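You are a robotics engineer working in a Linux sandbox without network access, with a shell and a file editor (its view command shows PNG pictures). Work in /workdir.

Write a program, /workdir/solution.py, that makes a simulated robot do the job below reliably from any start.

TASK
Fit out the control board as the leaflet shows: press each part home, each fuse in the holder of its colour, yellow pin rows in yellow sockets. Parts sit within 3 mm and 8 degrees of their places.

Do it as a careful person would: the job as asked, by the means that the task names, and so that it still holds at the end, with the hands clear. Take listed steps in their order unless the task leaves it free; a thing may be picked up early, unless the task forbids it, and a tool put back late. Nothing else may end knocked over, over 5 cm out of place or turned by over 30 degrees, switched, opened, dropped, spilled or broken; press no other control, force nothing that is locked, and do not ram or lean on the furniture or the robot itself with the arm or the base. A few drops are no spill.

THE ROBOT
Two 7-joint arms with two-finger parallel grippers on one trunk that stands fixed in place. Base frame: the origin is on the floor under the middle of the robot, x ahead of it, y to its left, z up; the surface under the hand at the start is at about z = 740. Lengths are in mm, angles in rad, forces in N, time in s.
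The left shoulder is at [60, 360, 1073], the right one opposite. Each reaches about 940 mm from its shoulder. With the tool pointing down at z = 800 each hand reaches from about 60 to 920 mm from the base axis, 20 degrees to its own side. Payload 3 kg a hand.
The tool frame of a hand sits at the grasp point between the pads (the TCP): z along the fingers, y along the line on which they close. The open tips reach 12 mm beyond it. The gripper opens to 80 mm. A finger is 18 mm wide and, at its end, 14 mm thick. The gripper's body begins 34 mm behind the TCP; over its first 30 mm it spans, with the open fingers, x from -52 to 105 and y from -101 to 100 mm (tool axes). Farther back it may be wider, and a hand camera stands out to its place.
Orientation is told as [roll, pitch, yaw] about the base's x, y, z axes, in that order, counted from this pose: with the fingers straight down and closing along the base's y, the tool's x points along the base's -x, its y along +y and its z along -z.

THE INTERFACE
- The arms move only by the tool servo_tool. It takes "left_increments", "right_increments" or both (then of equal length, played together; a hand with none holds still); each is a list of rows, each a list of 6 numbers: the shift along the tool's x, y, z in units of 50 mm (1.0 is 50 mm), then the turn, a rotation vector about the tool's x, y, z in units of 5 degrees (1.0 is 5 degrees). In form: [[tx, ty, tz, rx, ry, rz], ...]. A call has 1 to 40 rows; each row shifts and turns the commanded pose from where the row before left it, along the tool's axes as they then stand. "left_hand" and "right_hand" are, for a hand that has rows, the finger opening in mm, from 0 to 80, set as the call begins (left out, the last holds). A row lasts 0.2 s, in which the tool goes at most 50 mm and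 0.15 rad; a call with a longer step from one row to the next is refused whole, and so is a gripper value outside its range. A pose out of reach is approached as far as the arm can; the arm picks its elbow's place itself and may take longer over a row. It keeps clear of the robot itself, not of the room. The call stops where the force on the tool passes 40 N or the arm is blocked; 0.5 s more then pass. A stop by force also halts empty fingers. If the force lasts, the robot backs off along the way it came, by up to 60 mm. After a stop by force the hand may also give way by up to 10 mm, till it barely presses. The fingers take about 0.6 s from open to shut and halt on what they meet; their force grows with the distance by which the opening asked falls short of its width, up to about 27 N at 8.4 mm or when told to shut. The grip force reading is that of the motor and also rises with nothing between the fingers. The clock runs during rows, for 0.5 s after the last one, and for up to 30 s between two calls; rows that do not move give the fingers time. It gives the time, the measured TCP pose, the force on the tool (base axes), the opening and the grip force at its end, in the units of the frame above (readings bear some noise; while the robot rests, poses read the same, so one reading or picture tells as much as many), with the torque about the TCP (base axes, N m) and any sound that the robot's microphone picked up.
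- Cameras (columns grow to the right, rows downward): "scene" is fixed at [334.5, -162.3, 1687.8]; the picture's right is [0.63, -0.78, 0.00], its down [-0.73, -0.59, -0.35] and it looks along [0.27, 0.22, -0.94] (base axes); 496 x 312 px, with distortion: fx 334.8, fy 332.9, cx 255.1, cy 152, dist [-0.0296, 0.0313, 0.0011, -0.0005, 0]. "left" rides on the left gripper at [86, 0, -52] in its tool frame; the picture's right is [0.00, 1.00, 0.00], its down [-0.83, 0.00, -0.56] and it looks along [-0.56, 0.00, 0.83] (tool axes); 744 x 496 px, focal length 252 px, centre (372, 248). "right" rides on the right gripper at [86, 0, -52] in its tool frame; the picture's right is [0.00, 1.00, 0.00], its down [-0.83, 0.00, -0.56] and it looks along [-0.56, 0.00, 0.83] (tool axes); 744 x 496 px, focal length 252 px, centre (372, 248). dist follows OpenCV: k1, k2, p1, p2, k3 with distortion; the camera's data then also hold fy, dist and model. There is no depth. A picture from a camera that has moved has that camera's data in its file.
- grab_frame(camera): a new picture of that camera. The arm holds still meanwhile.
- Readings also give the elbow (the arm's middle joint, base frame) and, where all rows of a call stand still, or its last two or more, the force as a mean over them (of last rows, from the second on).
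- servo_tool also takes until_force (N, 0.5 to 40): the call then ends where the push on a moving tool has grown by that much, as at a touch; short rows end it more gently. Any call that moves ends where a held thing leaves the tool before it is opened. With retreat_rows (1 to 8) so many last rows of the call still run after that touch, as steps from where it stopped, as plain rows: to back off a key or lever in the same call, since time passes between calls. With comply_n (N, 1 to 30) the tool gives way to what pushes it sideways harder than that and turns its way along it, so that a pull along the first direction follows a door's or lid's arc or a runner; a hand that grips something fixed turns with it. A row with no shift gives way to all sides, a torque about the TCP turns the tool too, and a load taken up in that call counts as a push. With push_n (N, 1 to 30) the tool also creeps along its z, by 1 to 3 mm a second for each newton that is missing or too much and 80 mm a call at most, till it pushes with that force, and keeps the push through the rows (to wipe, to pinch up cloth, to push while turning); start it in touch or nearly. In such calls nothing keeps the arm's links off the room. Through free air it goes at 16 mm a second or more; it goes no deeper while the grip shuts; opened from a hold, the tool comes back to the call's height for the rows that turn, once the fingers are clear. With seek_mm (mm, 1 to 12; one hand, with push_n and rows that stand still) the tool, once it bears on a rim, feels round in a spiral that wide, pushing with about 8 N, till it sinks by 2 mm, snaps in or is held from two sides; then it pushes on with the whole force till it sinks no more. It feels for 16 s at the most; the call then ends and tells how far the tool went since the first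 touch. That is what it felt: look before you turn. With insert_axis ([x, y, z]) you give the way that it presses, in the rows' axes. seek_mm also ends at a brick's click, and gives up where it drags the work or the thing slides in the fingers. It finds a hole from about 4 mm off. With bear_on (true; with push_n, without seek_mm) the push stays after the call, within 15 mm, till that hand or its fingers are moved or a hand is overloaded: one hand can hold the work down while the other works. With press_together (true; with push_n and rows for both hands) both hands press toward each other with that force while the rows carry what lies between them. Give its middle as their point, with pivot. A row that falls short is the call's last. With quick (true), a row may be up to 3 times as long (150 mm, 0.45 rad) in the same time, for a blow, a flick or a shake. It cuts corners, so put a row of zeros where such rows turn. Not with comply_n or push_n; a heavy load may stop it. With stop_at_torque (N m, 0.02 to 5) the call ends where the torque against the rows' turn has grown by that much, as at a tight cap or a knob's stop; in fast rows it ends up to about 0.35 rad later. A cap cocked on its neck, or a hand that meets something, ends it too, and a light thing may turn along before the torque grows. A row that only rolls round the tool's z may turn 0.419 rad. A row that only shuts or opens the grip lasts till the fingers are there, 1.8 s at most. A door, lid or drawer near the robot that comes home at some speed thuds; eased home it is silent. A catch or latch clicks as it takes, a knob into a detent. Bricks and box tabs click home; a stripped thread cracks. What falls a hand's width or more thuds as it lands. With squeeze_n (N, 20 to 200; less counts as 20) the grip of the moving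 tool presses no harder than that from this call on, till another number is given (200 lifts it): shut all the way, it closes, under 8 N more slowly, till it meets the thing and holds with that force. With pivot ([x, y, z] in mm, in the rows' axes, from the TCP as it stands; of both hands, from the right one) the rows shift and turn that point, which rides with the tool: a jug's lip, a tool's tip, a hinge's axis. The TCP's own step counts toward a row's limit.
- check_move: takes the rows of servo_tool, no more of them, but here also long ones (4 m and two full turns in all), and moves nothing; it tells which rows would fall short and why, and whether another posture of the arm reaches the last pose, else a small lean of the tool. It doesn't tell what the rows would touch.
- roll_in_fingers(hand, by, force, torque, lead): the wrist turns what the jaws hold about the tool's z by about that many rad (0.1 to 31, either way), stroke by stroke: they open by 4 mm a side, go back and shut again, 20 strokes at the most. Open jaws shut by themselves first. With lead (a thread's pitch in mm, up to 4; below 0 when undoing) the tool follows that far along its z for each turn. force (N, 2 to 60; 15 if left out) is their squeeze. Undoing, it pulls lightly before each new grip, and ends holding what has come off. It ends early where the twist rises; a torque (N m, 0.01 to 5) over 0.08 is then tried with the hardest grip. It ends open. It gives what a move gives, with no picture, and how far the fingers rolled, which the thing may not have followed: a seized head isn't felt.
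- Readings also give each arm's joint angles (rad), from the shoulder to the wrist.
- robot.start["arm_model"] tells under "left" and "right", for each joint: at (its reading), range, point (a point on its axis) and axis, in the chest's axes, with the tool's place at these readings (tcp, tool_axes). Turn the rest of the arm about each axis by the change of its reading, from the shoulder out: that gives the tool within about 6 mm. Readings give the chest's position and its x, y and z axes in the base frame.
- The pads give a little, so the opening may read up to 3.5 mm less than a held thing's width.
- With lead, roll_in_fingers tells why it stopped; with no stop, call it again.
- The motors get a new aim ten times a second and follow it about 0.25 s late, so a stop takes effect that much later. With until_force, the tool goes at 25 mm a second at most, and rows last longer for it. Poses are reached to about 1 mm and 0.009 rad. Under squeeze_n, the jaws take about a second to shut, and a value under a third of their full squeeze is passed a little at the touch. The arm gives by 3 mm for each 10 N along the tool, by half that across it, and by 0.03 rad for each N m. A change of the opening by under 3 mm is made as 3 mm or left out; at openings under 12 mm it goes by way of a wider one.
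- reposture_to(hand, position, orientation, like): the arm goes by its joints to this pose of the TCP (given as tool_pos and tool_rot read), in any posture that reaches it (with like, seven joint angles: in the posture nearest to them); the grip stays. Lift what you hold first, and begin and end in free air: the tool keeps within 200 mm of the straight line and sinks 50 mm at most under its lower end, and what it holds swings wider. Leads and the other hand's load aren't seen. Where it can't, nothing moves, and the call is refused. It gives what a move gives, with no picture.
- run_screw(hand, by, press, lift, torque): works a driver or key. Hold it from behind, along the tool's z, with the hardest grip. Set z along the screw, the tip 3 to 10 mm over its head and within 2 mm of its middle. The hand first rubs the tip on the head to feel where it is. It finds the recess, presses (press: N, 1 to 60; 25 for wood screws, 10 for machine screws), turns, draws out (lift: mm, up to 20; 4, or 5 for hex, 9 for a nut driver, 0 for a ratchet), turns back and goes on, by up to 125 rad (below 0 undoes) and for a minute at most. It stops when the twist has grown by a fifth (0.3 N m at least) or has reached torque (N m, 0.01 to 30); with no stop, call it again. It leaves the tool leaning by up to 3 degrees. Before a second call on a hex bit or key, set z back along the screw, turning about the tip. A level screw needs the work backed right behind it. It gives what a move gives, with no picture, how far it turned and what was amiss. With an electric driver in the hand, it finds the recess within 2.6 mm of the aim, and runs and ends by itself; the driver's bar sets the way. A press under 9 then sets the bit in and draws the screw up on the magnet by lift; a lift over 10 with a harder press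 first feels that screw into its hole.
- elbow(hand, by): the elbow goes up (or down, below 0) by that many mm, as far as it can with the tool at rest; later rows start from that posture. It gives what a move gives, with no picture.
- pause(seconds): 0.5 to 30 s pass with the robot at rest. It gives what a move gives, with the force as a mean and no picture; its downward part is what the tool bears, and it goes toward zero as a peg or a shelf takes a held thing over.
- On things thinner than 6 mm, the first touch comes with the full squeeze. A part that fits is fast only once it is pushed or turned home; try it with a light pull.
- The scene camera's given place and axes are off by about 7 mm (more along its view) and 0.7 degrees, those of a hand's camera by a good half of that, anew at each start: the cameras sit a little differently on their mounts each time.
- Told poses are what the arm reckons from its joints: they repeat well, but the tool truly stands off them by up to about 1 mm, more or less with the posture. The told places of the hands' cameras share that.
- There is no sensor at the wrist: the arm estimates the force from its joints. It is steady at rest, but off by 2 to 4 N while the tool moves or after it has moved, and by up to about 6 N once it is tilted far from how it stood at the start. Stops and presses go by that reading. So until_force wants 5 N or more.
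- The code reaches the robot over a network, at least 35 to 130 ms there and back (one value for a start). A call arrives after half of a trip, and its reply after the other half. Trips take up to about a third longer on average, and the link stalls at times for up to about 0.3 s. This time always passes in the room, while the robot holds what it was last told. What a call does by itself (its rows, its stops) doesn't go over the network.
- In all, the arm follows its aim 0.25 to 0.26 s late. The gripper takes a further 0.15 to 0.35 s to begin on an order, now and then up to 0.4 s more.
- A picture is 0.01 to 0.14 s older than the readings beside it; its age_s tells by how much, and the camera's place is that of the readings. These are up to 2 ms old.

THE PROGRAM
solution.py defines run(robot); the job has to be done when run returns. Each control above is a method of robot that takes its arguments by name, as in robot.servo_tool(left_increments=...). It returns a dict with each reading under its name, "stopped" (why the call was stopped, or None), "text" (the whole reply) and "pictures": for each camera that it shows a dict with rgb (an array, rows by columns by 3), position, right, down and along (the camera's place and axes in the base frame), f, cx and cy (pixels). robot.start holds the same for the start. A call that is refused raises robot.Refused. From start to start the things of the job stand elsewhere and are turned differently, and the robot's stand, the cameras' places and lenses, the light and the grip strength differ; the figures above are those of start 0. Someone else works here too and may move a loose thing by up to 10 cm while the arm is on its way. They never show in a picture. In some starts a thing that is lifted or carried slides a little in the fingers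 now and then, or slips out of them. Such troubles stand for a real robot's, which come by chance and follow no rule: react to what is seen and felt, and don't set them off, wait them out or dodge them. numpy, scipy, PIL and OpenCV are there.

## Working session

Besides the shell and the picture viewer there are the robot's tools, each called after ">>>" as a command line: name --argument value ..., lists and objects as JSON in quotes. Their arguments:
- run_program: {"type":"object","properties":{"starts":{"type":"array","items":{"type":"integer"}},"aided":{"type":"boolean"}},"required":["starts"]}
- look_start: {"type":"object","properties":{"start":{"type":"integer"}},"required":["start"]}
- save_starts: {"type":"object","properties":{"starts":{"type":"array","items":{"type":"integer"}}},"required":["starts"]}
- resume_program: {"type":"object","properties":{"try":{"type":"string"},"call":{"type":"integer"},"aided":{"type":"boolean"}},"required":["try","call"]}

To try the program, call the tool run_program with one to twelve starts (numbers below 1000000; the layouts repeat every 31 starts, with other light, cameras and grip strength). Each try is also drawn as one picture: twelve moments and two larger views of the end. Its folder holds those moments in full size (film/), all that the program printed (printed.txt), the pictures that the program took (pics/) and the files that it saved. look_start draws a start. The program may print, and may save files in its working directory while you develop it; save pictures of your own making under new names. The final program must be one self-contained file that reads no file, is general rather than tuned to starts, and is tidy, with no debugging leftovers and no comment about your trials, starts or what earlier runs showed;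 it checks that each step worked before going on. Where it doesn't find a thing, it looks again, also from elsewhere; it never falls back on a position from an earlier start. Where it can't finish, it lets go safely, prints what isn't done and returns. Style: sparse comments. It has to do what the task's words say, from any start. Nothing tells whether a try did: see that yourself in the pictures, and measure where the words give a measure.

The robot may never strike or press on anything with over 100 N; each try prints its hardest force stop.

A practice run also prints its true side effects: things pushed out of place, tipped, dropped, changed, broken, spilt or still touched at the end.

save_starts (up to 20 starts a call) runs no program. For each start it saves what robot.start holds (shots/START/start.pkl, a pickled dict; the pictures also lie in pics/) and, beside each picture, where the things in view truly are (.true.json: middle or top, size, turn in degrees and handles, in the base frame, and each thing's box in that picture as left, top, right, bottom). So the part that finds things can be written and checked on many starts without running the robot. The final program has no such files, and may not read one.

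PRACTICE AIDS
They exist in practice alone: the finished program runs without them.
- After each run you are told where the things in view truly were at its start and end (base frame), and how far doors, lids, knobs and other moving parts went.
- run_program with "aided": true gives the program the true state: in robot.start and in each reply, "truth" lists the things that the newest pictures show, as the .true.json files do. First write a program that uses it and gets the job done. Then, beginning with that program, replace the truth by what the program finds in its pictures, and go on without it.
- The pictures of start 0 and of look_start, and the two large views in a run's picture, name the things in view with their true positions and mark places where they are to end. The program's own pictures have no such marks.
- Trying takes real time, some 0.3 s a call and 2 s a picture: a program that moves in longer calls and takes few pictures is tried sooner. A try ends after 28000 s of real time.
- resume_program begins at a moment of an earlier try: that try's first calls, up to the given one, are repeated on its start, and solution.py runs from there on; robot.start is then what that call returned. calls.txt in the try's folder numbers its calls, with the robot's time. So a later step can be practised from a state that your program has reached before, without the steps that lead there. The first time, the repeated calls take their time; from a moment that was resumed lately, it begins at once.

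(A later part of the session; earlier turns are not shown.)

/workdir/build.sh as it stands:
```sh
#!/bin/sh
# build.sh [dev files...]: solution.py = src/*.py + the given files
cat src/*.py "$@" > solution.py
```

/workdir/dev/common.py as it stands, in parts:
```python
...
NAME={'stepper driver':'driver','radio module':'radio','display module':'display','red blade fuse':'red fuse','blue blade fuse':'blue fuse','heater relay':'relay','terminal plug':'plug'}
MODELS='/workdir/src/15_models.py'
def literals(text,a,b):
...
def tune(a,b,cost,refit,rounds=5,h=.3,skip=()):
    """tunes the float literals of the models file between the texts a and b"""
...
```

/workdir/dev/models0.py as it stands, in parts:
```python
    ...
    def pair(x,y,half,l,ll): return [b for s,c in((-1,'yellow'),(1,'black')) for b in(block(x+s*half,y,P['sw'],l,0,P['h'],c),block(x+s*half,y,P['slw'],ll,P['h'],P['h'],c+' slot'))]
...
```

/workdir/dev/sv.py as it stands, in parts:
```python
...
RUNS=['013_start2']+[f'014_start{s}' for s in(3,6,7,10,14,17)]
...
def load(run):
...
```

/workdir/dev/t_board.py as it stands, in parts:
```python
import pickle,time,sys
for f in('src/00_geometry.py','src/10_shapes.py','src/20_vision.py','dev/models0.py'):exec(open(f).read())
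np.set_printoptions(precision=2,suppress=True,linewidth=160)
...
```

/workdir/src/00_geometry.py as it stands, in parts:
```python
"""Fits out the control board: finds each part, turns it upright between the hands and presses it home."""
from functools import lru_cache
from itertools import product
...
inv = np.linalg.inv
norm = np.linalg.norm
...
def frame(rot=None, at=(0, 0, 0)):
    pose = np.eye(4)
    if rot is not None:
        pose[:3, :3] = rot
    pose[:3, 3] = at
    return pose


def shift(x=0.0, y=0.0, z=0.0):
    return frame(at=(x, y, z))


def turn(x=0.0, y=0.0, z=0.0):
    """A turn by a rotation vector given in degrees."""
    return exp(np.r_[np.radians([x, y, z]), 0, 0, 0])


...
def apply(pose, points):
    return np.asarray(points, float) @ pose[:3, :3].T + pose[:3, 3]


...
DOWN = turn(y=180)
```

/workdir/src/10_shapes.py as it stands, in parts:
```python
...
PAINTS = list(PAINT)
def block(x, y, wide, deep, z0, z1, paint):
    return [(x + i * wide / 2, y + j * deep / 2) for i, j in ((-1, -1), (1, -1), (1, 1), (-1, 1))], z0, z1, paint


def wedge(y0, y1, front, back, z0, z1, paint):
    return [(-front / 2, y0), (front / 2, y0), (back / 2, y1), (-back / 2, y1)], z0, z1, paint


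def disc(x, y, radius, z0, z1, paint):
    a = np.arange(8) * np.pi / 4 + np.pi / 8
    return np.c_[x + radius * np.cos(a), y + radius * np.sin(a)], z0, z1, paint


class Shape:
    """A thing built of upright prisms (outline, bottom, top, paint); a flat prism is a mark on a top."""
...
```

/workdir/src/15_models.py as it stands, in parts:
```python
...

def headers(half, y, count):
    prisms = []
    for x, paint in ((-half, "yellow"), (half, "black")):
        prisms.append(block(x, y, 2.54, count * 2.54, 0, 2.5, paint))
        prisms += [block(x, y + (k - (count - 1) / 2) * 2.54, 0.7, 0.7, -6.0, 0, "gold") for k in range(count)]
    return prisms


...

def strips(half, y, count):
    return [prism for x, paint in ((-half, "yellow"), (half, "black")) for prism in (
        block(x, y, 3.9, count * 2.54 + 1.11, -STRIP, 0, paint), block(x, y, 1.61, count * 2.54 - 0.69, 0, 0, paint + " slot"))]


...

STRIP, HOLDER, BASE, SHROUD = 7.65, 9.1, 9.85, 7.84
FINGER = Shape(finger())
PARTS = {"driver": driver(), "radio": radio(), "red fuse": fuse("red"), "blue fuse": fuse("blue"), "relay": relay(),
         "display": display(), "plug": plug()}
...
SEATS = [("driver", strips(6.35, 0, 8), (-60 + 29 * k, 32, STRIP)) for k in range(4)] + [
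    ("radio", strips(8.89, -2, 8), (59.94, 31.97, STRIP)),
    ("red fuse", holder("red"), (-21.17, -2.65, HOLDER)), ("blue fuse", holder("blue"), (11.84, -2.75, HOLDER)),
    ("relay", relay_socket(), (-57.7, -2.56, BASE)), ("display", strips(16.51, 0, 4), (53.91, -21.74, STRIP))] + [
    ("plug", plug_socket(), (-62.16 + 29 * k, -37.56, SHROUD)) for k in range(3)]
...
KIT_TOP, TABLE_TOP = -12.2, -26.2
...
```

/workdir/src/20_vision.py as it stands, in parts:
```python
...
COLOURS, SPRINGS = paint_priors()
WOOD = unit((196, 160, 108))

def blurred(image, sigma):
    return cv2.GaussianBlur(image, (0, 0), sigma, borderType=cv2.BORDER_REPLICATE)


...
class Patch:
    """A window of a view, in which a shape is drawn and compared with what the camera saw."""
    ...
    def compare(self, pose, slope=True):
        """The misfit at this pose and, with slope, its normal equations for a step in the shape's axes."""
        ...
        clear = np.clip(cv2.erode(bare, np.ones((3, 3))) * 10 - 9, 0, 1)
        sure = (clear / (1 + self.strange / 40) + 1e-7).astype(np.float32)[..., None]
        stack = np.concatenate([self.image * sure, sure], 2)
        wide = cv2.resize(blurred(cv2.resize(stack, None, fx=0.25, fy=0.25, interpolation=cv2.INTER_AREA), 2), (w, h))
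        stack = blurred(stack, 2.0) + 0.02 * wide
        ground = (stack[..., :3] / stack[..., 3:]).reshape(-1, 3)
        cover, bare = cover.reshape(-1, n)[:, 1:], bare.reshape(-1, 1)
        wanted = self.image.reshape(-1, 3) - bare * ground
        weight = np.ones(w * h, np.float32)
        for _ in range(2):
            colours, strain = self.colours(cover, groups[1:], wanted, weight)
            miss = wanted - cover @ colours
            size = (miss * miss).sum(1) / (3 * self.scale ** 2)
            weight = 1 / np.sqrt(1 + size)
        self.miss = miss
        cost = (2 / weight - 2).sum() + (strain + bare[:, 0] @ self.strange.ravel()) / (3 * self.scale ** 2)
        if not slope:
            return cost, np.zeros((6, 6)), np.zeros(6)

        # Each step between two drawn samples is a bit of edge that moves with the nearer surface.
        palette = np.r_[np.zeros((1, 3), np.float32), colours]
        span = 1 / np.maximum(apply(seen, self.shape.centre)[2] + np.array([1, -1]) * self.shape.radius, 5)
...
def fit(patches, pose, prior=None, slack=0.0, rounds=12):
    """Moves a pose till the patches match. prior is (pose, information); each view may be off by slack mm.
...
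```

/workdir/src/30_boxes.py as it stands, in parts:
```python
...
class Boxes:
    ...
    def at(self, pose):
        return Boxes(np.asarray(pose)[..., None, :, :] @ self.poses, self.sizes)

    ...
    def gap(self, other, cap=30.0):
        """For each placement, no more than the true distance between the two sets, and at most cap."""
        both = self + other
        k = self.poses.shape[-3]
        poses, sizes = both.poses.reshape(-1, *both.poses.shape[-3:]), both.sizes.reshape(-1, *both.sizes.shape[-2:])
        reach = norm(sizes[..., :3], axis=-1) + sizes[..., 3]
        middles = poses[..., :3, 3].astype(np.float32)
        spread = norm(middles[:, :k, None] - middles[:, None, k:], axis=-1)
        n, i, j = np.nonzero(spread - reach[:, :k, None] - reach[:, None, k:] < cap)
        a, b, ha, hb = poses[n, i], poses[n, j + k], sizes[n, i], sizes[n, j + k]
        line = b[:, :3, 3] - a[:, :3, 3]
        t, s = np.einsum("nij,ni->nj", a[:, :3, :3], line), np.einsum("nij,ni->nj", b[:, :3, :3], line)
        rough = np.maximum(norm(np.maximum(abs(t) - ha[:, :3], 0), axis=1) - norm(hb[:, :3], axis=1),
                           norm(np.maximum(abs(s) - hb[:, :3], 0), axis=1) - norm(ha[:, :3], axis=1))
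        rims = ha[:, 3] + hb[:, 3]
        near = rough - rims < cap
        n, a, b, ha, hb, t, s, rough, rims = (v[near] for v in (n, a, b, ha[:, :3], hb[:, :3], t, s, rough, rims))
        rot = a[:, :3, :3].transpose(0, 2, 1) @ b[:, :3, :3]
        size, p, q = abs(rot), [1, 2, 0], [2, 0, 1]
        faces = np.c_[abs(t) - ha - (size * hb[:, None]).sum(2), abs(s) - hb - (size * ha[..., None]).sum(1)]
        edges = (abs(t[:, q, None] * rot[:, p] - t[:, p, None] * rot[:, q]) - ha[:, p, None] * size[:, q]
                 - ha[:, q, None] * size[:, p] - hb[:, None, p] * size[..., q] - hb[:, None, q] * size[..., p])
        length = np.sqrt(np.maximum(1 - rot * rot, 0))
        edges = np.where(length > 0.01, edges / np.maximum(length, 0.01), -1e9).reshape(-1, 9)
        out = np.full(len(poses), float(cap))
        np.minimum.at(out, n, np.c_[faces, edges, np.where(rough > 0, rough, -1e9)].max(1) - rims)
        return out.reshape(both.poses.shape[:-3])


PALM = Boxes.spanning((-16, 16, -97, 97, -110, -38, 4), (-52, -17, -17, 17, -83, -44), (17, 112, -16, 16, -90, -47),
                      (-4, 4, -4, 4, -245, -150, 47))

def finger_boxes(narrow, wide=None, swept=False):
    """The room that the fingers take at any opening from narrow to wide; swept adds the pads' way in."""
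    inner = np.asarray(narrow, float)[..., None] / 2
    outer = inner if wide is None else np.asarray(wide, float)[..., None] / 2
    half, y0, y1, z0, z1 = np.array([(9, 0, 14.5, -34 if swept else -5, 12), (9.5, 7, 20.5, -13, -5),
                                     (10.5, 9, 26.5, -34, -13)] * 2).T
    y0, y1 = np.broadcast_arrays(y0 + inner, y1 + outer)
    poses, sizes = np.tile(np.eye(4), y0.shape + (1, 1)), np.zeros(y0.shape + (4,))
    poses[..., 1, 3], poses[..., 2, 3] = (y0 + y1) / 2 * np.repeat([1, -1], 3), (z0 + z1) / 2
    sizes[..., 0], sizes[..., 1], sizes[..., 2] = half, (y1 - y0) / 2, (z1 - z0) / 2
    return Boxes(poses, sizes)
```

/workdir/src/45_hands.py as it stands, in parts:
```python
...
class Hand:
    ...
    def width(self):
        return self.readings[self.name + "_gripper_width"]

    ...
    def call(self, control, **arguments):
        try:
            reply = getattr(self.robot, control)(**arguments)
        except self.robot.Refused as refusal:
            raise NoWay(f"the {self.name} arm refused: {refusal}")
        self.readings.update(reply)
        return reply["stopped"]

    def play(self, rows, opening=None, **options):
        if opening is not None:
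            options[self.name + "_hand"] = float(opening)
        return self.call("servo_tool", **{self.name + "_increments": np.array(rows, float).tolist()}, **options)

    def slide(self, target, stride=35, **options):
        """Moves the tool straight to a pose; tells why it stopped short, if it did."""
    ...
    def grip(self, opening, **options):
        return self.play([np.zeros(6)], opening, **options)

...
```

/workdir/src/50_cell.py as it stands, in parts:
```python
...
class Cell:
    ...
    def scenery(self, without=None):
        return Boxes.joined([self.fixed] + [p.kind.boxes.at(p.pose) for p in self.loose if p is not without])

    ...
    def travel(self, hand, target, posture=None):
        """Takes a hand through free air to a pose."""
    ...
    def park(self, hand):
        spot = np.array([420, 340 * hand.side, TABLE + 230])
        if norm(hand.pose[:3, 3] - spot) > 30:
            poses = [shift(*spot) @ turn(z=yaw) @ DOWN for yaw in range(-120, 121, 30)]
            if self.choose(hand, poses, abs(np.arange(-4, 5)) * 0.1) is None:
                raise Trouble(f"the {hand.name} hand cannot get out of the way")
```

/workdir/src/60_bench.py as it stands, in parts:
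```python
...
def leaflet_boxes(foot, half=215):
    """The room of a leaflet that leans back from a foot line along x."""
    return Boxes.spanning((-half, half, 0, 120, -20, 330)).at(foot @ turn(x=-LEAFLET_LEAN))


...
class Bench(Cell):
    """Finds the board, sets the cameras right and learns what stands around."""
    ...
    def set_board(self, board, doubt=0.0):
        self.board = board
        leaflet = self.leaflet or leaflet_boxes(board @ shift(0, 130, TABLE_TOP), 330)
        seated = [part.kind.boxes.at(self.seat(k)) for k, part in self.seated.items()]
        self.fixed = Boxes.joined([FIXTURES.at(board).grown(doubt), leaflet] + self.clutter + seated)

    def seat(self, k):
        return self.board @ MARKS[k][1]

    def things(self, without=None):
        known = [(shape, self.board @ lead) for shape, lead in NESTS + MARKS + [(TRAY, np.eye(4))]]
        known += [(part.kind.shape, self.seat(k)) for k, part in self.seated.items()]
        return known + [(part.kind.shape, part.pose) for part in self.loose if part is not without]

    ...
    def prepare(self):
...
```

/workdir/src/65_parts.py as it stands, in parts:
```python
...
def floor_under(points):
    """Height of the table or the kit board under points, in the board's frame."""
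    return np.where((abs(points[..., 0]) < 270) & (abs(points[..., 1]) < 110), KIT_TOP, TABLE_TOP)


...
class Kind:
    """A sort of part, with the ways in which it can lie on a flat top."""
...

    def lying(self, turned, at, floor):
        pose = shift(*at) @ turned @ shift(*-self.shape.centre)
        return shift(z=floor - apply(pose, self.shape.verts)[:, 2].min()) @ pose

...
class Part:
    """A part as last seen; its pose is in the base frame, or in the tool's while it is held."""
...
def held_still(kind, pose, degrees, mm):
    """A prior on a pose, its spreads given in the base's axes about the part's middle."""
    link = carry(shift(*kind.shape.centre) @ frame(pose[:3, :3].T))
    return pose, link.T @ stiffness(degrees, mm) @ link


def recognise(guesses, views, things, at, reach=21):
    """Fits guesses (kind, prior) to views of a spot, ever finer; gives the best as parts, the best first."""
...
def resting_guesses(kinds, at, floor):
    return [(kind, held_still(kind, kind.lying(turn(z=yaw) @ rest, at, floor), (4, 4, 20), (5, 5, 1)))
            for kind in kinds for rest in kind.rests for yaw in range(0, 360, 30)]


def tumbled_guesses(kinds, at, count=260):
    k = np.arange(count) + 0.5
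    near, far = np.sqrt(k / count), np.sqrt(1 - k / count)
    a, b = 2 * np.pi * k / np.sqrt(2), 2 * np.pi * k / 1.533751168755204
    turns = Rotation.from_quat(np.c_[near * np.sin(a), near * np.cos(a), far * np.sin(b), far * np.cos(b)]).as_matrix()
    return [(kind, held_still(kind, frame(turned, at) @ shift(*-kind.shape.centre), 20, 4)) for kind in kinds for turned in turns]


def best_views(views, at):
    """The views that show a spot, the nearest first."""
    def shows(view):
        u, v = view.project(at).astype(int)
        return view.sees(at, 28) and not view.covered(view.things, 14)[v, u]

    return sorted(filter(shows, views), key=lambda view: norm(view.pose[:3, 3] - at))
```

View /workdir/v/a.png

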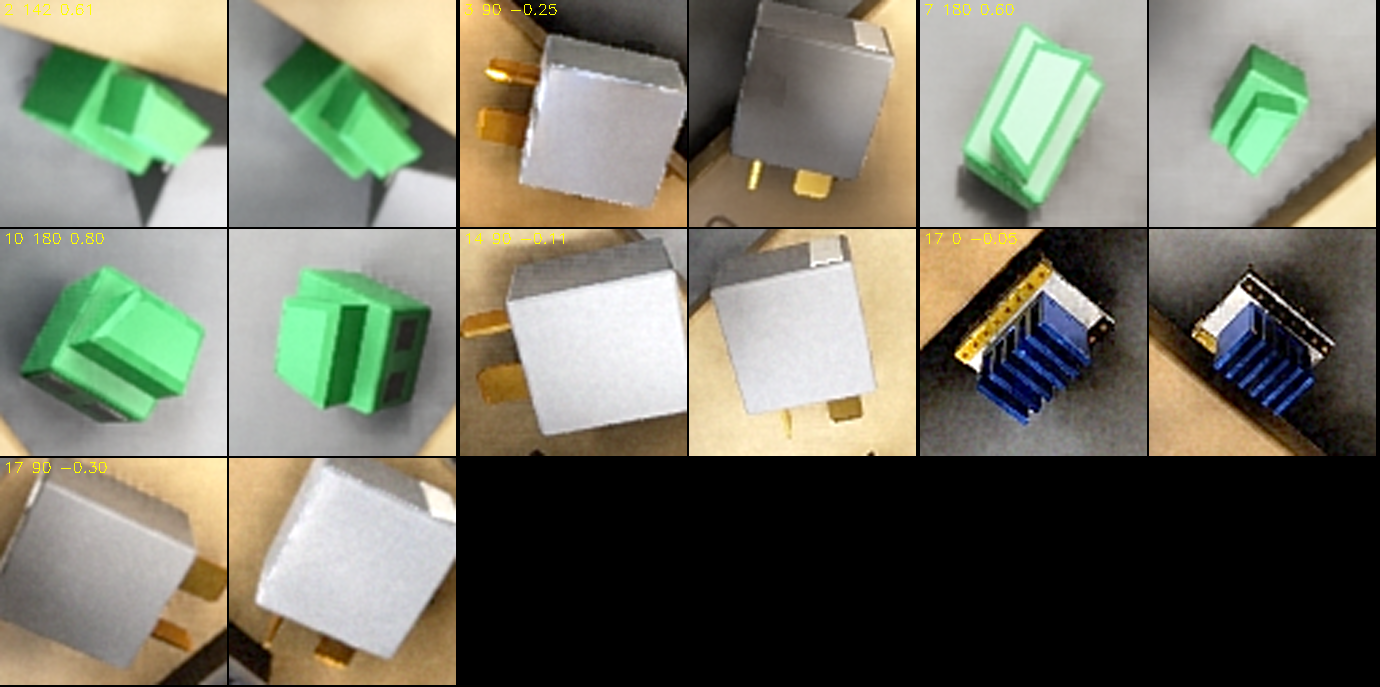

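```bash
cd /workdir && export OMP_NUM_THREADS=1 && python3 - <<'EOF'
import re
p='src/15_models.py';t=open(p).read()
a=t.index('def headers');b=t.index('def strips')
t=t[:a]+'''def headers(half, y, count, low=2.5, high=4.1, pin=0.7, long=6.0):
    prisms = []
    for x, paint in ((-half, "yellow"), (half, "black")):
        prisms += [block(x, y, 2.5, count * 2.54, 0, low, paint), block(x, y, 2.4, count * 2.54, high, high + 0.2, paint)]
        prisms += [block(x, y + (k - (count - 1) / 2) * 2.54, pin, pin, -long, 0, "gold") for k in range(count)]
    return prisms


def driver(root=6.6, wide=9.0, deep=14.0, fin=1.0):
    return headers(6.35, 0, 8) + [block(0, 0, 15.2, 20.3, *CARD, "white"), block(0, 0, wide, deep, CARD[1], root, "navy")] + [
        block(0, k * (deep - fin), wide, fin, root, 16.0, "navy") for k in np.linspace(-1, 1, 6) / 2]


def radio():
    return headers(8.89, -2, 8) + [
        block(0, 0, 21.0, 26.0, *CARD, "purple"), block(0, -4.5, 13.0, 15.0, CARD[1], 7.6, "steel"),
        block(0, 8.5, 12.0, 5.0, CARD[1], CARD[1], "copper")]


def display(top=8.0):
    return headers(16.51, 0, 4) + [
        block(0, 0, 37.0, 26.0, *CARD, "wine"), block(0, 0, 29.0, 22.0, CARD[1], top, "white"),
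        block(0, 0, 25.0, 18.0, top, top, "screen")]


def fuse(paint, lip=10.5):
    return [block(side * 4.65, 0, 5.2, 0.65, -6.8, 0, "steel") for side in (-1, 1)] + [
        block(0, 0, 18.5, 4.0, 0, lip, paint), block(0, 0, 19.1, 5.1, lip, 12.3, paint)]


def relay(wide=6.5, thick=0.9, long=10.0, x=5.5):
    return [block(-x, 0, wide, thick, -long, 0, "gold"), block(x, 0, thick, wide, -long, 0, "gold"),
            block(0, 0, 23.0, 15.5, 0, 23.0, "grey")]


def plug(top=13.5, deep=12.0):
    return [wedge(-3.2, 3.2, 13.5, 9.0, -8.0, 0, "green"), block(0, 0, 15.0, deep, 0, top, "green")] + [
        prism for side in (-1, 1) for prism in (disc(side * 3.6, 0, 2.2, top, top + 0.5, "steel"),
                                                block(side * 3.6, -deep / 2 - 1 / 20, 3.8, 1 / 10, 3.0, 7.0, "slate"))]


'''+t[b:]
t=t.replace('STRIP, HOLDER, BASE, SHROUD =','CARD = 2.5, 4.1\nSTRIP, HOLDER, BASE, SHROUD =').replace('def headers(half, y, count, low=2.5, high=4.1, pin=0.7, long=6.0):\n    prisms = []','def headers(half, y, count, pin=0.7, long=6.0):\n    prisms, (low, high) = [], CARD')
open(p,'w').write(t)
p='src/20_vision.py';t=open(p).read()
t=t.replace('''            miss = wanted - cover @ colours
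            size =''','''            miss = wanted - cover @ colours
            miss -= gloss * blurred((miss * inside).reshape(h, w, 3), 2).reshape(-1, 3)
            size =''')
t=t.replace('''        weight = np.ones(w * h, np.float32)
''','''        weight = np.ones(w * h, np.float32)
        inside = np.clip(cover.max(1, initial=0, keepdims=True) * 10 - 9, 0, 1)
        gloss = cover @ GLOSS[self.paint[groups[1:]], None] / (blurred(inside.reshape(h, w), 2).reshape(-1, 1) + 0.1)
''')
t=t.replace('''WOOD = unit''','''GLOSS = np.array([1 if paint in ("grey", "steel", "screen") else 0.6 for paint in PAINTS], np.float32)
WOOD = unit''')
open(p,'w').write(t)
EOF
cat > dev/t_rec.py <<'EOF'
exec(open('/workdir/dev/sv.py').read())
K={n:Kind(n) for n in PARTS}
def err(P,t):
    M=P.pose;tilt=np.degrees(np.arccos(M[2,2]));yaw=np.degrees(np.arctan2(M[1,0],M[0,0]));m=180 if 'fuse' in P.kind.name else 360
    return norm(P.middle-t['centre']),abs(tilt-t['tilt']),abs((yaw-t['yaw']+m/2)%m-m/2)*(abs(M[2,0])<.9)
def one(r):
    b,vs,cl=load(r);out=[];seen=[]
    for t in b.truth:
        c=np.array(t['centre'])
        if any(norm(c-s)<5 for s in seen):continue
        seen.append(c);k=K[NAME[t['name']]];V=best_views(cl+vs,c)[:4];t0=time.time();fl=b.board[2,3]+floor_under(apply(inv(b.board),c))
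        res=recognise(resting_guesses([k],c+(2,-2,0),fl),V,b.things(),c);e=err(res[0],t);tag=''
        if e[0]>3.5 or max(e[1:])>8:
            tag='tumbled %.2f'%res[0].gain;res=recognise(tumbled_guesses([k],c+(2,-2,0)),V,b.things(),c);e=err(res[0],t)
        if e[0]>3.5 or max(e[1:])>8:print(r[4:],k.name,c,t['tilt'],[round(float(p.gain),2) for p in res],np.array(e),tag,round(time.time()-t0,1),flush=True)
        out.append((k.name,res[0].pose,res[0].gain,e,t))
    return out
if __name__=='__main__':
    with Pool(2) as p:res=p.map(one,RUNS,1)
    pickle.dump(res,open('dev/poses.pkl','wb'))
    for n in K:print(n,np.percentile([o[2] for r in res for o in r if o[0]==n],[0,25,50,100]),np.median([o[3] for r in res for o in r if o[0]==n],0))
EOF
time python3 dev/t_rec.py
```

```text
start3 red fuse [ 833. -144.  742.] 87 [0.81, 0.81, 0.69] [ 7.55 11.94  1.03] tumbled 0.82 7.1
start2 relay [ 725. -274.  748.] 90 [0.01, 0.01, -0.02, -0.02] [  1.96   2.17 179.35] tumbled 0.01 10.3
start6 radio [813. -99. 747.] 180 [0.53, 0.46, 0.45, 0.43] [3.91 6.06 2.13] tumbled 0.53 9.5
start7 blue fuse [ 698. -218.  742.] 86 [0.79, 0.75, 0.63] [ 7.33 25.92  0.14] tumbled 0.79 10.5
start10 driver [664. 260. 761.] 105 [0.17, 0.11, 0.06, 0.02] [ 3.15  0.43 90.64] tumbled 0.13 18.6
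start7 plug [575. -35. 751.] 180 [0.7, 0.64, 0.62, 0.52] [3.78 1.55 0.42] tumbled 0.70 11.4
driver [0.07 0.32 0.42 0.65] [1.05 0.49 0.  ]
radio [0.2  0.25 0.45 0.58] [1.79 5.43 0.66]
red fuse [0.56 0.69 0.81 0.88] [1.25 0.66 0.4 ]
blue fuse [0.62 0.65 0.79 0.88] [1.7  0.96 0.16]
relay [-0.06  0.04  0.08  0.15] [1.97 1.16 0.26]
display [0.19 0.38 0.56 0.94] [2.51 0.58 0.78]
plug [0.58 0.71 0.75 0.88] [1.62 1.1  0.34]
real	3m45.026s
user	6m48.270s
sys	0m1.476s
```

```bash
cd /workdir && export OMP_NUM_THREADS=1 && cat > dev/t_tune.py <<'EOF'
exec(open('/workdir/dev/sv.py').read())
res=pickle.load(open('dev/poses.pkl','rb'));D=[]
for r,items in zip(RUNS,res):
    b,vs,cl=load(r)
    for n,pose,g,e,t in items:
        if e[0]>4 or max(e[1:])>8 or g<(.2 if n=='driver' else 0):continue
        c=np.array(t['centre'],float);sh=Shape(PARTS[n])
        for v in best_views(cl+vs,c)[:2]:
            if norm(v.pose[:3,3]-c)<135:D.append(dict(n=n,v=v,c=c,rot=pose,pose=pose,th=b.things()+v.things))
def setup(names,lim):
    global S
    S=[d for d in D if d['n'] in names];S=S[::max(1,len(S)//lim)];print(names,len(S))
def patches():
    sh={n:Shape(PARTS[n]) for n in PARTS}
    for d in S:
        p=d.get('p')
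        if p is None or len(p.shape.tints)!=len(sh[d['n']].tints):p=d['p']=Patch(d['v'],sh[d['n']],apply(d['pose'],sh[d['n']].verts),7,1,4,d['th'],plain=1,strict=.1)
        p.shape=sh[d['n']];yield d,p
def refit():
    for d,p in patches():
        k=type('K',(),{'shape':p.shape});c0=frame(d['rot'][:3,:3],d['c'])@shift(*-p.shape.centre)
        d['pose']=fit([p],d['pose'],held_still(k,c0,2,(.6,.6,.25)),rounds=6)[0]
def cost():return sum(p.compare(d['pose'],False)[0] for d,p in patches())
if __name__=='__main__':
  for names,a,b in[(['driver'],'def headers','def radio'),(['radio'],'def radio','def display'),(['display'],'def display','def fuse'),(['red fuse','blue fuse'],'def fuse','def relay'),(['relay'],'def relay','def plug'),(['plug'],'def plug','def strips'),(['driver','radio','display'],'CARD = ','STRIP, HOLDER')]:
    if sys.argv[1:] and names[0] not in sys.argv[1:]:continue
    setup(names,24);refit();tune(a,b,cost,refit,6,.25)
  for n in PARTS:
    s=Shape(PARTS[n]);print(n,s.verts.max(0)-s.verts.min(0))
EOF
time python3 dev/t_tune.py
```

```text
['driver'] 38
102575 97679 96420 95786 95640 95630 95454 [(0.7, 0.97), (6.0, 5.62), (2.5, 1.96), (0.2, 0.6), (6.6, 6.89), (9.0, 9.17), (14.0, 14.13), (1.0, 1.26), (15.2, 15.5), (16.0, 15.86)]
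['radio'] 4
7867 7435 7162 7072 7037 6976 6966 [(21.0, 20.54), (26.0, 25.32), (13.0, 13.5), (15.0, 15.57), (7.6, 7.31), (8.5, 7.99), (12.0, 13.06)]
['display'] 7
21150 20198 20061 20040 20049 20025 20027 [(37.0, 36.89), (26.0, 26.4), (29.0, 28.47), (22.0, 22.26), (18.0, 17.85)]
['red fuse', 'blue fuse'] 17
14349 14258 14151 14107 14088 14029 14056 [(10.5, 10.32), (0.65, 0.89), (4.0, 3.9), (19.1, 18.88), (5.1, 4.94)]
['relay'] 10
10444 10005 9732 9574 9454 9360 9294 [(0.9, 1.02), (10.0, 9.02), (23.0, 22.63), (15.5, 15.37), (23.0, 23.29)]
['plug'] 41
45956 44149 43814 43749 43640 43615 43567 [(13.5, 13.66), (12.0, 11.88), (13.5, 13.68), (9.0, 9.63), (3.6, 3.85), (2.2, 1.71), (0.5, 0.65), (3.6, 3.76), (3.8, 4.29), (3.0, 2.88), (7.0, 8.01)]
['driver', 'radio', 'display'] 25
66552 66252 66175 66057 66045 65979 65978 []
driver [15.5  20.32 21.48]
radio [20.54 25.32 12.93]
red fuse [18.88  4.94 19.14]
blue fuse [18.88  4.94 19.14]
relay [22.63 15.37 32.31]
display [36.89 26.4  13.66]
plug [14.98 11.98 22.34]
real	1m10.417s
user	1m36.113s
sys	0m2.723s
```

```bash
cd /workdir && export OMP_NUM_THREADS=1 && sed -n 1,45p src/15_models.py && time python3 dev/t_rec.py
```

```text
# ---------------------------------------------------------------- the things of the job
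# A part's origin lies in the plane on which it seats, with its pins below; a socket's lies in its top.

def headers(half, y, count, pin=0.97, long=5.62):
    prisms, (low, high) = [], CARD
    for x, paint in ((-half, "yellow"), (half, "black")):
        prisms += [block(x, y, 1.96, count * 2.54, 0, low, paint), block(x, y, 2.35, count * 2.54, high, high + 0.6, paint)]
        prisms += [block(x, y + (k - (count - 1) / 2) * 2.54, pin, pin, -long, 0, "gold") for k in range(count)]
    return prisms


def driver(root=6.89, wide=9.17, deep=14.13, fin=1.26):
    return headers(6.35, 0, 8) + [block(0, 0, 15.5, 20.24, *CARD, "white"), block(0, 0, wide, deep, CARD[1], root, "navy")] + [
        block(0, k * (deep - fin), wide, fin, root, 15.86, "navy") for k in np.linspace(-1, 1, 6) / 2]


def radio():
    return headers(8.89, -2, 8) + [
        block(0, 0, 20.54, 25.32, *CARD, "purple"), block(0, -4.47, 13.5, 15.57, CARD[1], 7.31, "steel"),
        block(0, 7.99, 13.06, 5.03, CARD[1], CARD[1], "copper")]


def display(top=8.04):
    return headers(16.51, 0, 4) + [
        block(0, 0, 36.89, 26.4, *CARD, "wine"), block(0, 0, 28.47, 22.26, CARD[1], top, "white"),
        block(0, 0, 25.02, 17.85, top, top, "screen")]


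def fuse(paint, lip=10.32):
    return [block(side * 4.69, 0, 5.21, 0.89, -6.77, 0, "steel") for side in (-1, 1)] + [
        block(0, 0, 18.5, 3.9, 0, lip, paint), block(0, 0, 18.88, 4.94, lip, 12.37, paint)]


def relay(wide=6.46, thick=1.02, long=9.02, x=5.43):
    return [block(-x, 0, wide, thick, -long, 0, "gold"), block(x, 0, thick, wide, -long, 0, "gold"),
            block(0, 0, 22.63, 15.37, 0, 23.29, "grey")]


def plug(top=13.66, deep=11.88):
    return [wedge(-3.19, 3.25, 13.68, 9.63, -8.03, 0, "green"), block(0, 0, 14.98, deep, 0, top, "green")] + [
        prism for side in (-1, 1) for prism in (disc(side * 3.85, 0, 1.71, top, top + 0.65, "steel"),
                                                block(side * 3.76, -deep / 2 - 1 / 20, 4.29, 1 / 10, 2.88, 8.01, "slate"))]

start3 red fuse [ 833. -144.  742.] 87 [0.82, 0.81, 0.73, 0.69] [ 7.4  12.15  1.03] tumbled 0.82 5.9
start6 radio [813. -99. 747.] 180 [0.49, 0.46, 0.44, 0.44] [6.46 6.39 2.11] tumbled 0.49 8.5
start7 blue fuse [ 698. -218.  742.] 86 [0.79, 0.73, 0.64] [ 7.32 26.4   0.07] tumbled 0.79 9.8
start7 plug [575. -35. 751.] 180 [0.7, 0.64, 0.61, 0.52] [3.97 1.23 0.46] tumbled 0.70 10.4
driver [0.08 0.34 0.43 0.68] [0.88 0.71 0.  ]
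radio [0.23 0.33 0.43 0.52] [1.68 3.15 0.67]
red fuse [0.57 0.69 0.81 0.88] [1.27 1.2  0.17]
blue fuse [0.62 0.64 0.79 0.87] [1.78 1.47 0.16]
relay [-0.04  0.07  0.12  0.24] [1.23 0.64 0.2 ]
display [0.2  0.38 0.58 0.93] [2.12 0.34 0.76]
plug [0.58 0.72 0.76 0.89] [1.83 1.23 0.23]
real	3m4.512s
user	6m4.667s
sys	0m1.295s
```

```bash
cd /workdir && export OMP_NUM_THREADS=1
cat > src/62_grasps.py <<'EOF'


# ---------------------------------------------------------------- ways to hold a part

class Grasps:
    """Tool poses in a part's frame, each with the width held, the fingers' play on opening, and a cost."""

    def __init__(self, pose, width, cost, play=2.0):
        self.pose, self.width = pose, width
        self.cost, self.play = cost + 0 * width, play + 0 * width

    def __getitem__(self, index):
        return Grasps(self.pose[index], self.width[index], self.cost[index], self.play[index])

    def __len__(self):
        return len(self.width)

    def __add__(self, other):
        return Grasps(*(np.concatenate([getattr(self, key), getattr(other, key)]) for key in ("pose", "width", "cost", "play")))

    def dearer(self, cost):
        """The same grasps at an added cost, without those that it rules out."""
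        return Grasps(self.pose, self.width, self.cost + cost, self.play)[np.isfinite(self.cost + cost)]

    def moved(self, before, after=np.eye(4)):
        return Grasps(before @ self.pose @ after, self.width, self.cost, self.play)

    def fingers(self, play=None):
        return finger_boxes(self.width, self.width + 2 * (self.play if play is None else play), swept=True).at(self.pose)

    def bearings(self):
        """Numbers the different orientations; gives the cheapest grasp of each and every grasp's number."""
        order = np.argsort(self.cost)
        keys = np.round(self.pose[order, :3, :3].reshape(-1, 9) * 50 + 0.123).astype(int)
        _, first, number = np.unique(keys, axis=0, return_index=True, return_inverse=True)
        return order[first], number.ravel()[np.argsort(order)]


def face_grasps(shape, axis, cell=0.6):
    """The grasps that close on a part's body along its x (0) or y (1), from all round that axis."""
    u, z = (grid.ravel() for grid in np.meshgrid(np.arange(-21 + cell / 2, 21, cell), np.arange(-12 + cell / 2, 24, cell)))
    low, high = shape.low[:, :, None], shape.high[:, :, None]
    inside = (low[:, 1 - axis] < u) & (u < high[:, 1 - axis]) & (low[:, 2] < z) & (z < high[:, 2])
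    far, near = np.where(inside, high[:, axis], -99).max(0), np.where(inside, low[:, axis], 99).min(0)
    points = np.c_[u * axis, u * (1 - axis), z][far > near]
    far, near = far[far > near], near[far > near]
    side, depth = (grid.reshape(-1, 1) for grid in np.meshgrid(np.arange(-14, 15, 2), np.arange(-22, 9, 1.5)))
    found = None
    for angle in range(0, 360, 15):
        tool = shift(*shape.centre) @ turn(z=90 * (1 - axis)) @ turn(y=angle)
        across, _, along = apply(inv(tool), points).T
        across, along = abs(across - side), along - depth
        lane = (across < PAD_HALF + 1) & (along < PAD_TIP + 1)
        outer, inner = np.where(lane, far, -99).max(1, keepdims=True), np.where(lane, near, 99).min(1, keepdims=True)
        touch = (across < PAD_HALF - 0.5) & (along > PAD_ROOT) & (along < PAD_TIP - 0.5)
        touch = (touch & (far > outer - 0.7) & (near < inner + 0.7) & (points[:, 2] > 0)).astype(float)
        count = touch.sum(1) + 1e-6
        middle = touch @ points / count[:, None]
        spread = np.sqrt(np.maximum(touch @ (points ** 2).sum(1) / count - (middle ** 2).sum(1), 1e-6))
        lopsided = abs(middle[:, 1 - axis])
        cost = 6 / spread + 25 / (count * cell ** 2) + 0.12 * lopsided + 0.002 * (side ** 2)[:, 0]
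        poses = np.tile(tool, (len(side), 1, 1))
        poses[:, :3, 3] += side * tool[:3, 0] + depth * tool[:3, 2] + (outer + inner) / 2 * np.eye(3)[axis]
        some = Grasps(poses, (outer - inner)[:, 0], cost)[cost < 8]
        found = found + some if found else some
    return found


def with_room(grasps, obstacles):
    """Those of some grasps, given in the base frame, that leave the hand room; the fingers get the play that suits."""
    grasps = grasps[grasps.pose[:, 2, 2] < -0.6]
    gap = grasps.fingers(1.5).gap(obstacles, 3)
    grasps = grasps.dearer(np.where(gap > 0.6, 0.8 / np.maximum(gap, 0.6), np.inf))
    plays, raised = np.array([1.5, 2.5, 3.5, 5.0]), grasps.moved(shift(z=3))
    slack = np.array([np.minimum(raised.fingers(play).gap(obstacles, 5) * 1.3 + 0.3, play) for play in plays])
    grasps.play = plays[slack.argmax(0)]
    grasps = grasps.dearer(3 / np.maximum(slack.max(0), 0.1) + 2.5 * (1 + grasps.pose[:, 2, 2]))
    grasps += grasps.moved(np.eye(4), turn(z=180))
    gap = np.minimum(*(PALM.at(grasps.pose @ shift(z=-back)).gap(obstacles, 20) for back in (0, STANDOFF)))
    return grasps.dearer(np.where(gap > 5, 6 / np.maximum(gap, 5), np.inf))


def couples(giving, taking, count=6):
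    """The best pairs of grasps by which two hands can hold a part at once, as indices and costs."""
    i, j = np.nonzero(giving.pose[:, :3, 2] @ taking.pose[:, :3, 2].T < -0.2)
    (ones, one), (others, other) = giving.bearings(), taking.bearings()
    sort = one[i] * len(others) + other[j]
    sorts, index = np.unique(sort, return_inverse=True)
    a, b = giving[ones[sorts // len(others)]], taking[others[sorts % len(others)]]
    roomy = (PALM.at(a.pose).gap(PALM.at(b.pose), 8) > 2)[index]
    i, j, sort = i[roomy], j[roomy], sort[roomy]
    cost, found = giving.cost[i] + taking.cost[j], {}
    order = np.argsort(cost)[:12000]
    for batch in np.array_split(order, len(order) // 1000 + 1) if len(order) else ():
        if len(found) >= count and sorted(pair[0] for pair in found.values())[count - 1] < cost[batch[0]] + 1.5:
            break
        a, b = giving[i[batch]], taking[j[batch]]
        near = a.fingers(2).gap(b.fingers(3), 4)
        batch, a, b, near = batch[near > 0.7], a[near > 0.7], b[near > 0.7], near[near > 0.7]
        far = np.minimum(PALM.at(a.pose).gap(PALM.at(b.pose) + b.fingers(3), 15), PALM.at(b.pose).gap(a.fingers(2), 15))
        for k, total in zip(batch[far > 4], (cost[batch] + 5 / near + 10 / np.maximum(far, 4))[far > 4]):
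            found[sort[k]] = min(found.get(sort[k], (np.inf,)), (total, i[k], j[k]))
    return sorted(found.values())[:count]
EOF
python3 - <<'EOF'
p='src/30_boxes.py';t=open(p).read()
t=t.replace('''def finger_boxes''','''PAD_HALF, PAD_ROOT, PAD_TIP = 8.5, -5.0, 11.0
STANDOFF = 32.0


def finger_boxes''').replace("[(9, 0, 14.5, -34 if swept else -5, 12),","[(PAD_HALF, 0, 14.5, -34 if swept else PAD_ROOT, PAD_TIP),")
t=t.replace('''        poses, sizes = both.poses.reshape(-1, *both.poses.shape[-3:]), both.sizes.reshape(-1, *both.sizes.shape[-2:])
''','''        poses, sizes = both.poses.reshape(-1, *both.poses.shape[-3:]), both.sizes.reshape(-1, *both.sizes.shape[-2:])
''')
open(p,'w').write(t)
p='src/65_parts.py';t=open(p).read()
t=t.replace('''    def lying(self''','''    @cached_property
    def grasps(self):
        return face_grasps(self.shape, 0) + face_grasps(self.shape, 1)

    def lying(self''')
open(p,'w').write(t)
p='src/00_geometry.py';t=open(p).read()
t=t.replace('import lru_cache','import cached_property');open(p,'w').write(t)
EOF
grep -n lru_cache src/*.py
cat > dev/t_grasp.py <<'EOF'
exec(open('/workdir/dev/sv.py').read())
K={n:Kind(n) for n in PARTS};res=pickle.load(open('dev/poses.pkl','rb'))
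for n,k in K.items():
    t0=time.time();print(n,len(k.grasps),np.percentile(k.grasps.cost,[0,50]),round(time.time()-t0,1),np.unique(k.grasps.width.round(1)))
def desc(g,i):
    p=g.pose[i];return '%s ang %4.0f w %.1f play %.1f cost %.1f'%('xy'[int(abs(p[1,1])>.5)],np.degrees(np.arccos(-p[2,2])),g.width[i],g.play[i],g.cost[i])
for r,items in list(zip(RUNS,res))[6:]:
    b,vs,cl=load(r);b.loose=[Part(K[n],pose) for n,pose,*_ in items];b.leaflet=leaflet_boxes(b.board@shift(0,180,TABLE_TOP));
    for k,(name,_,_) in enumerate(SEATS):
        P=[p for p in b.loose if p.kind.name==name][0];b.set_board(b.board);t0=time.time()
        pk=with_room(P.kind.grasps.moved(P.pose),b.scenery(P)).moved(inv(P.pose));en=with_room(P.kind.grasps.moved(b.seat(k)),b.scenery(P)).moved(inv(b.seat(k)))
        t1=time.time();c=couples(pk,en) if len(pk) else []
        print(name,apply(inv(b.board),P.middle).round(),round(np.degrees(np.arccos(P.pose[2,2]))),len(pk),len(en),'t %.1f %.1f'%(t1-t0,time.time()-t1),*(['%.1f'%c[0][0],desc(pk,c[0][1]),'|',desc(en,c[0][2])] if c else []))
        b.loose.remove(P);b.seated[k]=P
EOF
python3 dev/t_grasp.py
```

```text
driver 8996 [1.33 3.66] 0.1 [ 9.2 14.1 14.7 15.5 20.3]
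radio 7947 [1.37 3.52] 0.0 [13.5 15.6 19.7 20.5 25.3]
red fuse 8801 [1.16 2.92] 0.1 [ 3.9  4.9 18.5 18.9]
blue fuse 8801 [1.16 2.92] 0.1 [ 3.9  4.9 18.5 18.9]
relay 13270 [1.03 2.24] 0.2 [15.4 22.6]
display 8396 [1.64 3.7 ] 0.1 [22.3 26.4 28.5 36.9]
plug 10122 [1.17 2.61] 0.1 [11.9 12.  15. ]
driver [-228.  146.  -19.] 106 63 1400 t 0.4 0.0 12.2 y ang   75 w 20.3 play 5.0 cost 6.0 | y ang   30 w 14.1 play 5.0 cost 4.2
driver [-200.  105.   -6.] 106 465 1272 t 0.4 0.1 10.0 y ang  105 w 20.3 play 5.0 cost 4.1 | y ang    0 w 14.1 play 5.0 cost 3.9
driver [-279.   25.  -14.] 2 921 1261 t 0.5 0.0
driver [135.  16.  -5.] 106 323 1239 t 0.4 0.0 10.0 y ang  105 w 20.3 play 5.0 cost 4.1 | y ang    0 w 14.1 play 5.0 cost 3.9
radio [161. 155. -22.] 174 4 167 t 0.2 0.0 14.7 y ang  180 w 25.3 play 5.0 cost 6.1 | y ang    0 w 15.6 play 5.0 cost 5.9
red fuse [-13.  87. -11.] 86 8 1583 t 0.4 0.0
blue fuse [227.  86. -12.] 85 0 972 t 0.3 0.0
relay [223. -88.  -5.] 91 1012 2931 t 0.9 0.1 7.7 x ang  105 w 22.6 play 5.0 cost 3.0 | y ang    0 w 15.4 play 5.0 cost 2.8
display [ 49. 101.  -7.] 0 864 925 t 0.6 0.0
plug [309.  21. -20.] 90 507 1143 t 0.4 0.1 11.4 x ang   90 w 15.0 play 5.0 cost 4.1 | x ang   15 w 15.0 play 5.0 cost 3.3
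plug [-145.  -64.   -8.] 88 437 868 t 0.4 0.1 10.6 x ang  105 w 15.0 play 5.0 cost 4.8 | y ang    0 w 11.9 play 5.0 cost 3.3
plug [ 317. -150.  -20.] 89 794 1422 t 0.5 0.1 9.4 y ang   90 w 12.0 play 5.0 cost 3.7 | y ang   15 w 12.0 play 5.0 cost 3.4
```

```bash
cd /workdir && export OMP_NUM_THREADS=1 && sed -i 's/np.arange(-22, 9, 1.5)/np.arange(-22, 9, 1.0)/' src/62_grasps.py && cat > dev/rec.py <<'EOF'


import pickle, time, os, sys
np.set_printoptions(precision=2, suppress=True, linewidth=170, legacy='1.25')
NAME={'stepper driver':'driver','radio module':'radio','display module':'display','red blade fuse':'red fuse','blue blade fuse':'blue fuse','heater relay':'relay','terminal plug':'plug'}
def dg(v):return np.r_[np.degrees(v[:3]),v[3:6]]


class Recorder:
    def __init__(s, robot):
        s.r = robot; s.start = robot.start; s.Refused = robot.Refused; s.n = 0; s.truth = robot.start.get('truth'); s.last = robot.start

    def __getattr__(s, name):
        if name.startswith('__'): raise AttributeError(name)
        def f(**k):
            s.n += 1
            r = getattr(s.r, name)(**k)
            s.truth = r.get('truth') or s.truth; s.last = r
            return r
        return f

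    def __reduce__(s): return (int, ())


def checkpoint(b, name):
    import io
    class P(pickle.Pickler):
        def persistent_id(s, o):
            if isinstance(o, Recorder): return 'R'
            if isinstance(o, Kind): return 'K' + o.name
            if isinstance(o, type) and o.__name__ in globals() and globals()[o.__name__] is o: return 'G' + o.__name__
            if isinstance(o, Shape):
                if o is FINGER: return 'GFINGER'
    with open(name + '.pkl', 'wb') as f: P(f).dump(b)
EOF
cat > dev/x4.py <<'EOF'
def run(robot):
    R=Recorder(robot);b=Bench(R);b.prepare();print('calls',R.n,b.board[:3,3],*[(h.base[:3,3],h.tip[:3,3]) for h in b.hands])
    pickle.dump(dict(board=b.board,hands=[{k:getattr(h,k) for k in('base','tip','mount','told_mount','blur','gain')} for h in b.hands]),open('state.pkl','wb'))
    for h in b.hands[::-1]:
        b.park(h.other);h.grip(0)
        for tilt in(0,-30,20):
            spot=apply(b.board,(0,-170,TABLE_TOP));T=shift(*spot)@turn(z=0)@DOWN@turn(y=tilt)
            b.travel(h,shift(z=45)@T);h.slide(shift(z=20)@T)
            s=h.slide(shift(z=6)@T,stride=1.5,until_force=6);z1=h.pose[2,3]-spot[2];f1=h.force
            h.call('pause',seconds=.5);print(h.name,tilt,s,'%.2f %.2f'%(z1,h.pose[2,3]-spot[2]),f1,h.force,h.width,'pred',10.34*np.cos(np.radians(tilt))+8.31*abs(np.sin(np.radians(tilt))))
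            h.play([np.zeros(6)]*8,push_n=15);print('   push %.2f'%(h.pose[2,3]-spot[2]),h.force,R.last['text'][-400:] if tilt==0 and h.side<0 else '')
            h.aim=h.pose;h.slide(shift(z=45)@T)
EOF
./build.sh dev/rec.py dev/x4.py
```

```text
(no output)
```

>>> run_program --starts '[17]' --aided true

```text
start 17: the program ran to its end; ended at 115 s after 82 calls; force stops 0; side effects: none; picture: runs/015_start17/film.png
truly, at the start (base frame, mm): stepper driver middle [849.0, 189.0, 747.0], turned 43.0 degrees; stepper driver middle [809.0, 160.0, 761.0], turned -163.0 degrees; stepper driver middle [728.0, 242.0, 751.0], turned 93.0 degrees; stepper driver middle [722.0, -175.0, 761.0], turned -168.0 degrees; radio module middle [859.0, -200.0, 747.0], turned -153.0 degrees; display module middle [805.0, -89.0, 761.0], turned 88.0 degrees; red blade fuse middle [790.0, -26.0, 756.0], turned -93.0 degrees; blue blade fuse middle [791.0, -266.0, 756.0], turned 65.0 degrees; heater relay middle [617.0, -264.0, 762.0], turned -72.0 degrees; terminal plug middle [727.0, -349.0, 746.0], turned 108.0 degrees; terminal plug middle [640.0, 105.0, 760.0], turned -10.0 degrees; terminal plug middle [556.0, -357.0, 748.0], turned -15.0 degrees; teal t-shirt middle [692.0, -533.0, 784.0], its own corners (two of the hem, then the upper outer ends) [[701.0, -627.0, 743.0], [673.0, -523.0, 742.0], [821.0, -614.0, 752.0], [633.0, -602.0, 741.0]], the middle of its top edge [725.0, -423.0, 745.0], 12% lying open; control board middle [705.0, -40.0, 765.0], turned -90.0 degrees; control kit board middle [705.0, -40.0, 753.0], turned -90.0 degrees
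truly, at the end (base frame, mm): stepper driver middle [849.0, 189.0, 747.0], turned 43.0 degrees; stepper driver middle [809.0, 160.0, 761.0], turned -163.0 degrees; stepper driver middle [728.0, 242.0, 751.0], turned 93.0 degrees; stepper driver middle [722.0, -175.0, 761.0], turned -168.0 degrees; radio module middle [859.0, -200.0, 747.0], turned -153.0 degrees; display module middle [805.0, -89.0, 761.0], turned 88.0 degrees; red blade fuse middle [790.0, -26.0, 756.0], turned -93.0 degrees; blue blade fuse middle [791.0, -266.0, 756.0], turned 65.0 degrees; heater relay middle [617.0, -264.0, 762.0], turned -72.0 degrees; terminal plug middle [727.0, -349.0, 746.0], turned 108.0 degrees; terminal plug middle [640.0, 105.0, 760.0], turned -10.0 degrees; terminal plug middle [556.0, -357.0, 748.0], turned -15.0 degrees; control board middle [705.0, -40.0, 765.0], turned -90.0 degrees; control kit board middle [705.0, -40.0, 753.0], turned -90.0 degrees; teal t-shirt middle [692.0, -533.0, 784.0], its own corners (two of the hem, then the upper outer ends) [[701.0, -627.0, 743.0], [673.0, -523.0, 742.0], [821.0, -614.0, 752.0], [633.0, -602.0, 741.0]], the middle of its top edge [725.0, -423.0, 745.0], 12% lying open; controller leaflet middle [964.0, 75.0, 873.0], turned -88.0 degrees
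calls 39 [704.86 -40.25 766.72] (array([ 0.26, -1.03,  0.07]), array([ 0.5 ,  1.27, -0.36])) (array([-0.26,  1.03, -0.07]), array([-0.56, -0.98, -0.47]))
right 0 stopped in row 9 (right hand): the force on the tool changed by as much as was asked; the commanded pose now lies on the row's line, as far along as the tool got 12.18 12.18 [-0.3 -0.5 -1. ] [-0.3 -0.7 -0.8] 0.0 pred 10.34
   push 12.08 [-6.2 -4.7 15. ] n force: [-5.83, -4.62, 14.68]
right_torque: [-0.06, 0.07, 0.0]
right_gripper_width: 0.0
right_grasp_force: 30.2
right_joint angles: [0.506, 0.641, 0.075, 2.089, -0.112, 0.415, 0.672]
right_elbow: [280.0, -231.0, 1276.9]
right joints allow a turn about the tool's z of: [2.094, -4.887]
chest position: [-0.4, -0.1, 1073.1]
chest axes: [[1.0, 0.0, 0.0004], [0.0, 1.0, 0.0001], [-0.0004, -0.0001, 1.0]]
right -30 stopped in row 7 (right hand): the force on the tool changed by as much as was asked; the commanded pose now lies on the row's line, as far along as the tool got 15.30 15.30 [ 1.9 -1.8  0.8] [ 1.8 -1.8  1. ] 0.0 pred 13.109702675131096
   push 15.19 [-6.9 -5.5 13.9] 
right 20 stopped in row 6 (right hand): the force on the tool changed by as much as was asked; the commanded pose now lies on the row's line, as far along as the tool got 14.26 14.26 [ 1.2 -1.6  0.7] [ 1.2 -1.7  0.8] 0.0 pred 12.558609089962602
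   push 14.26 [-1.2 -5.6 16.9] 
left 0 stopped in row 8 (left hand): the force on the tool changed by as much as was asked; the commanded pose now lies on the row's line, as far along as the tool got 12.71 12.71 [ 1.3 -1.1  2.3] [ 1.5 -1.1  2.2] 0.0 pred 10.34
   push 12.71 [-2.   2.7 13.6] 
left -30 stopped in row 6 (left hand): the force on the tool changed by as much as was asked; the commanded pose now lies on the row's line, as far along as the tool got 15.01 15.01 [ 0.8  1.1 -0.5] [ 0.7  1.1 -0.5] 0.0 pred 13.109702675131096
   push 15.01 [-6.9  6.9 12.4] 
left 20 stopped in row 5 (left hand): the force on the tool changed by as much as was asked; the commanded pose now lies on the row's line, as far along as the tool got 14.85 14.85 [-0.5 -1.6  2.2] [-0.5 -1.6  2.3] 0.0 pred 12.558609089962602
   push 14.75 [-2.   2.2 18. ]
```

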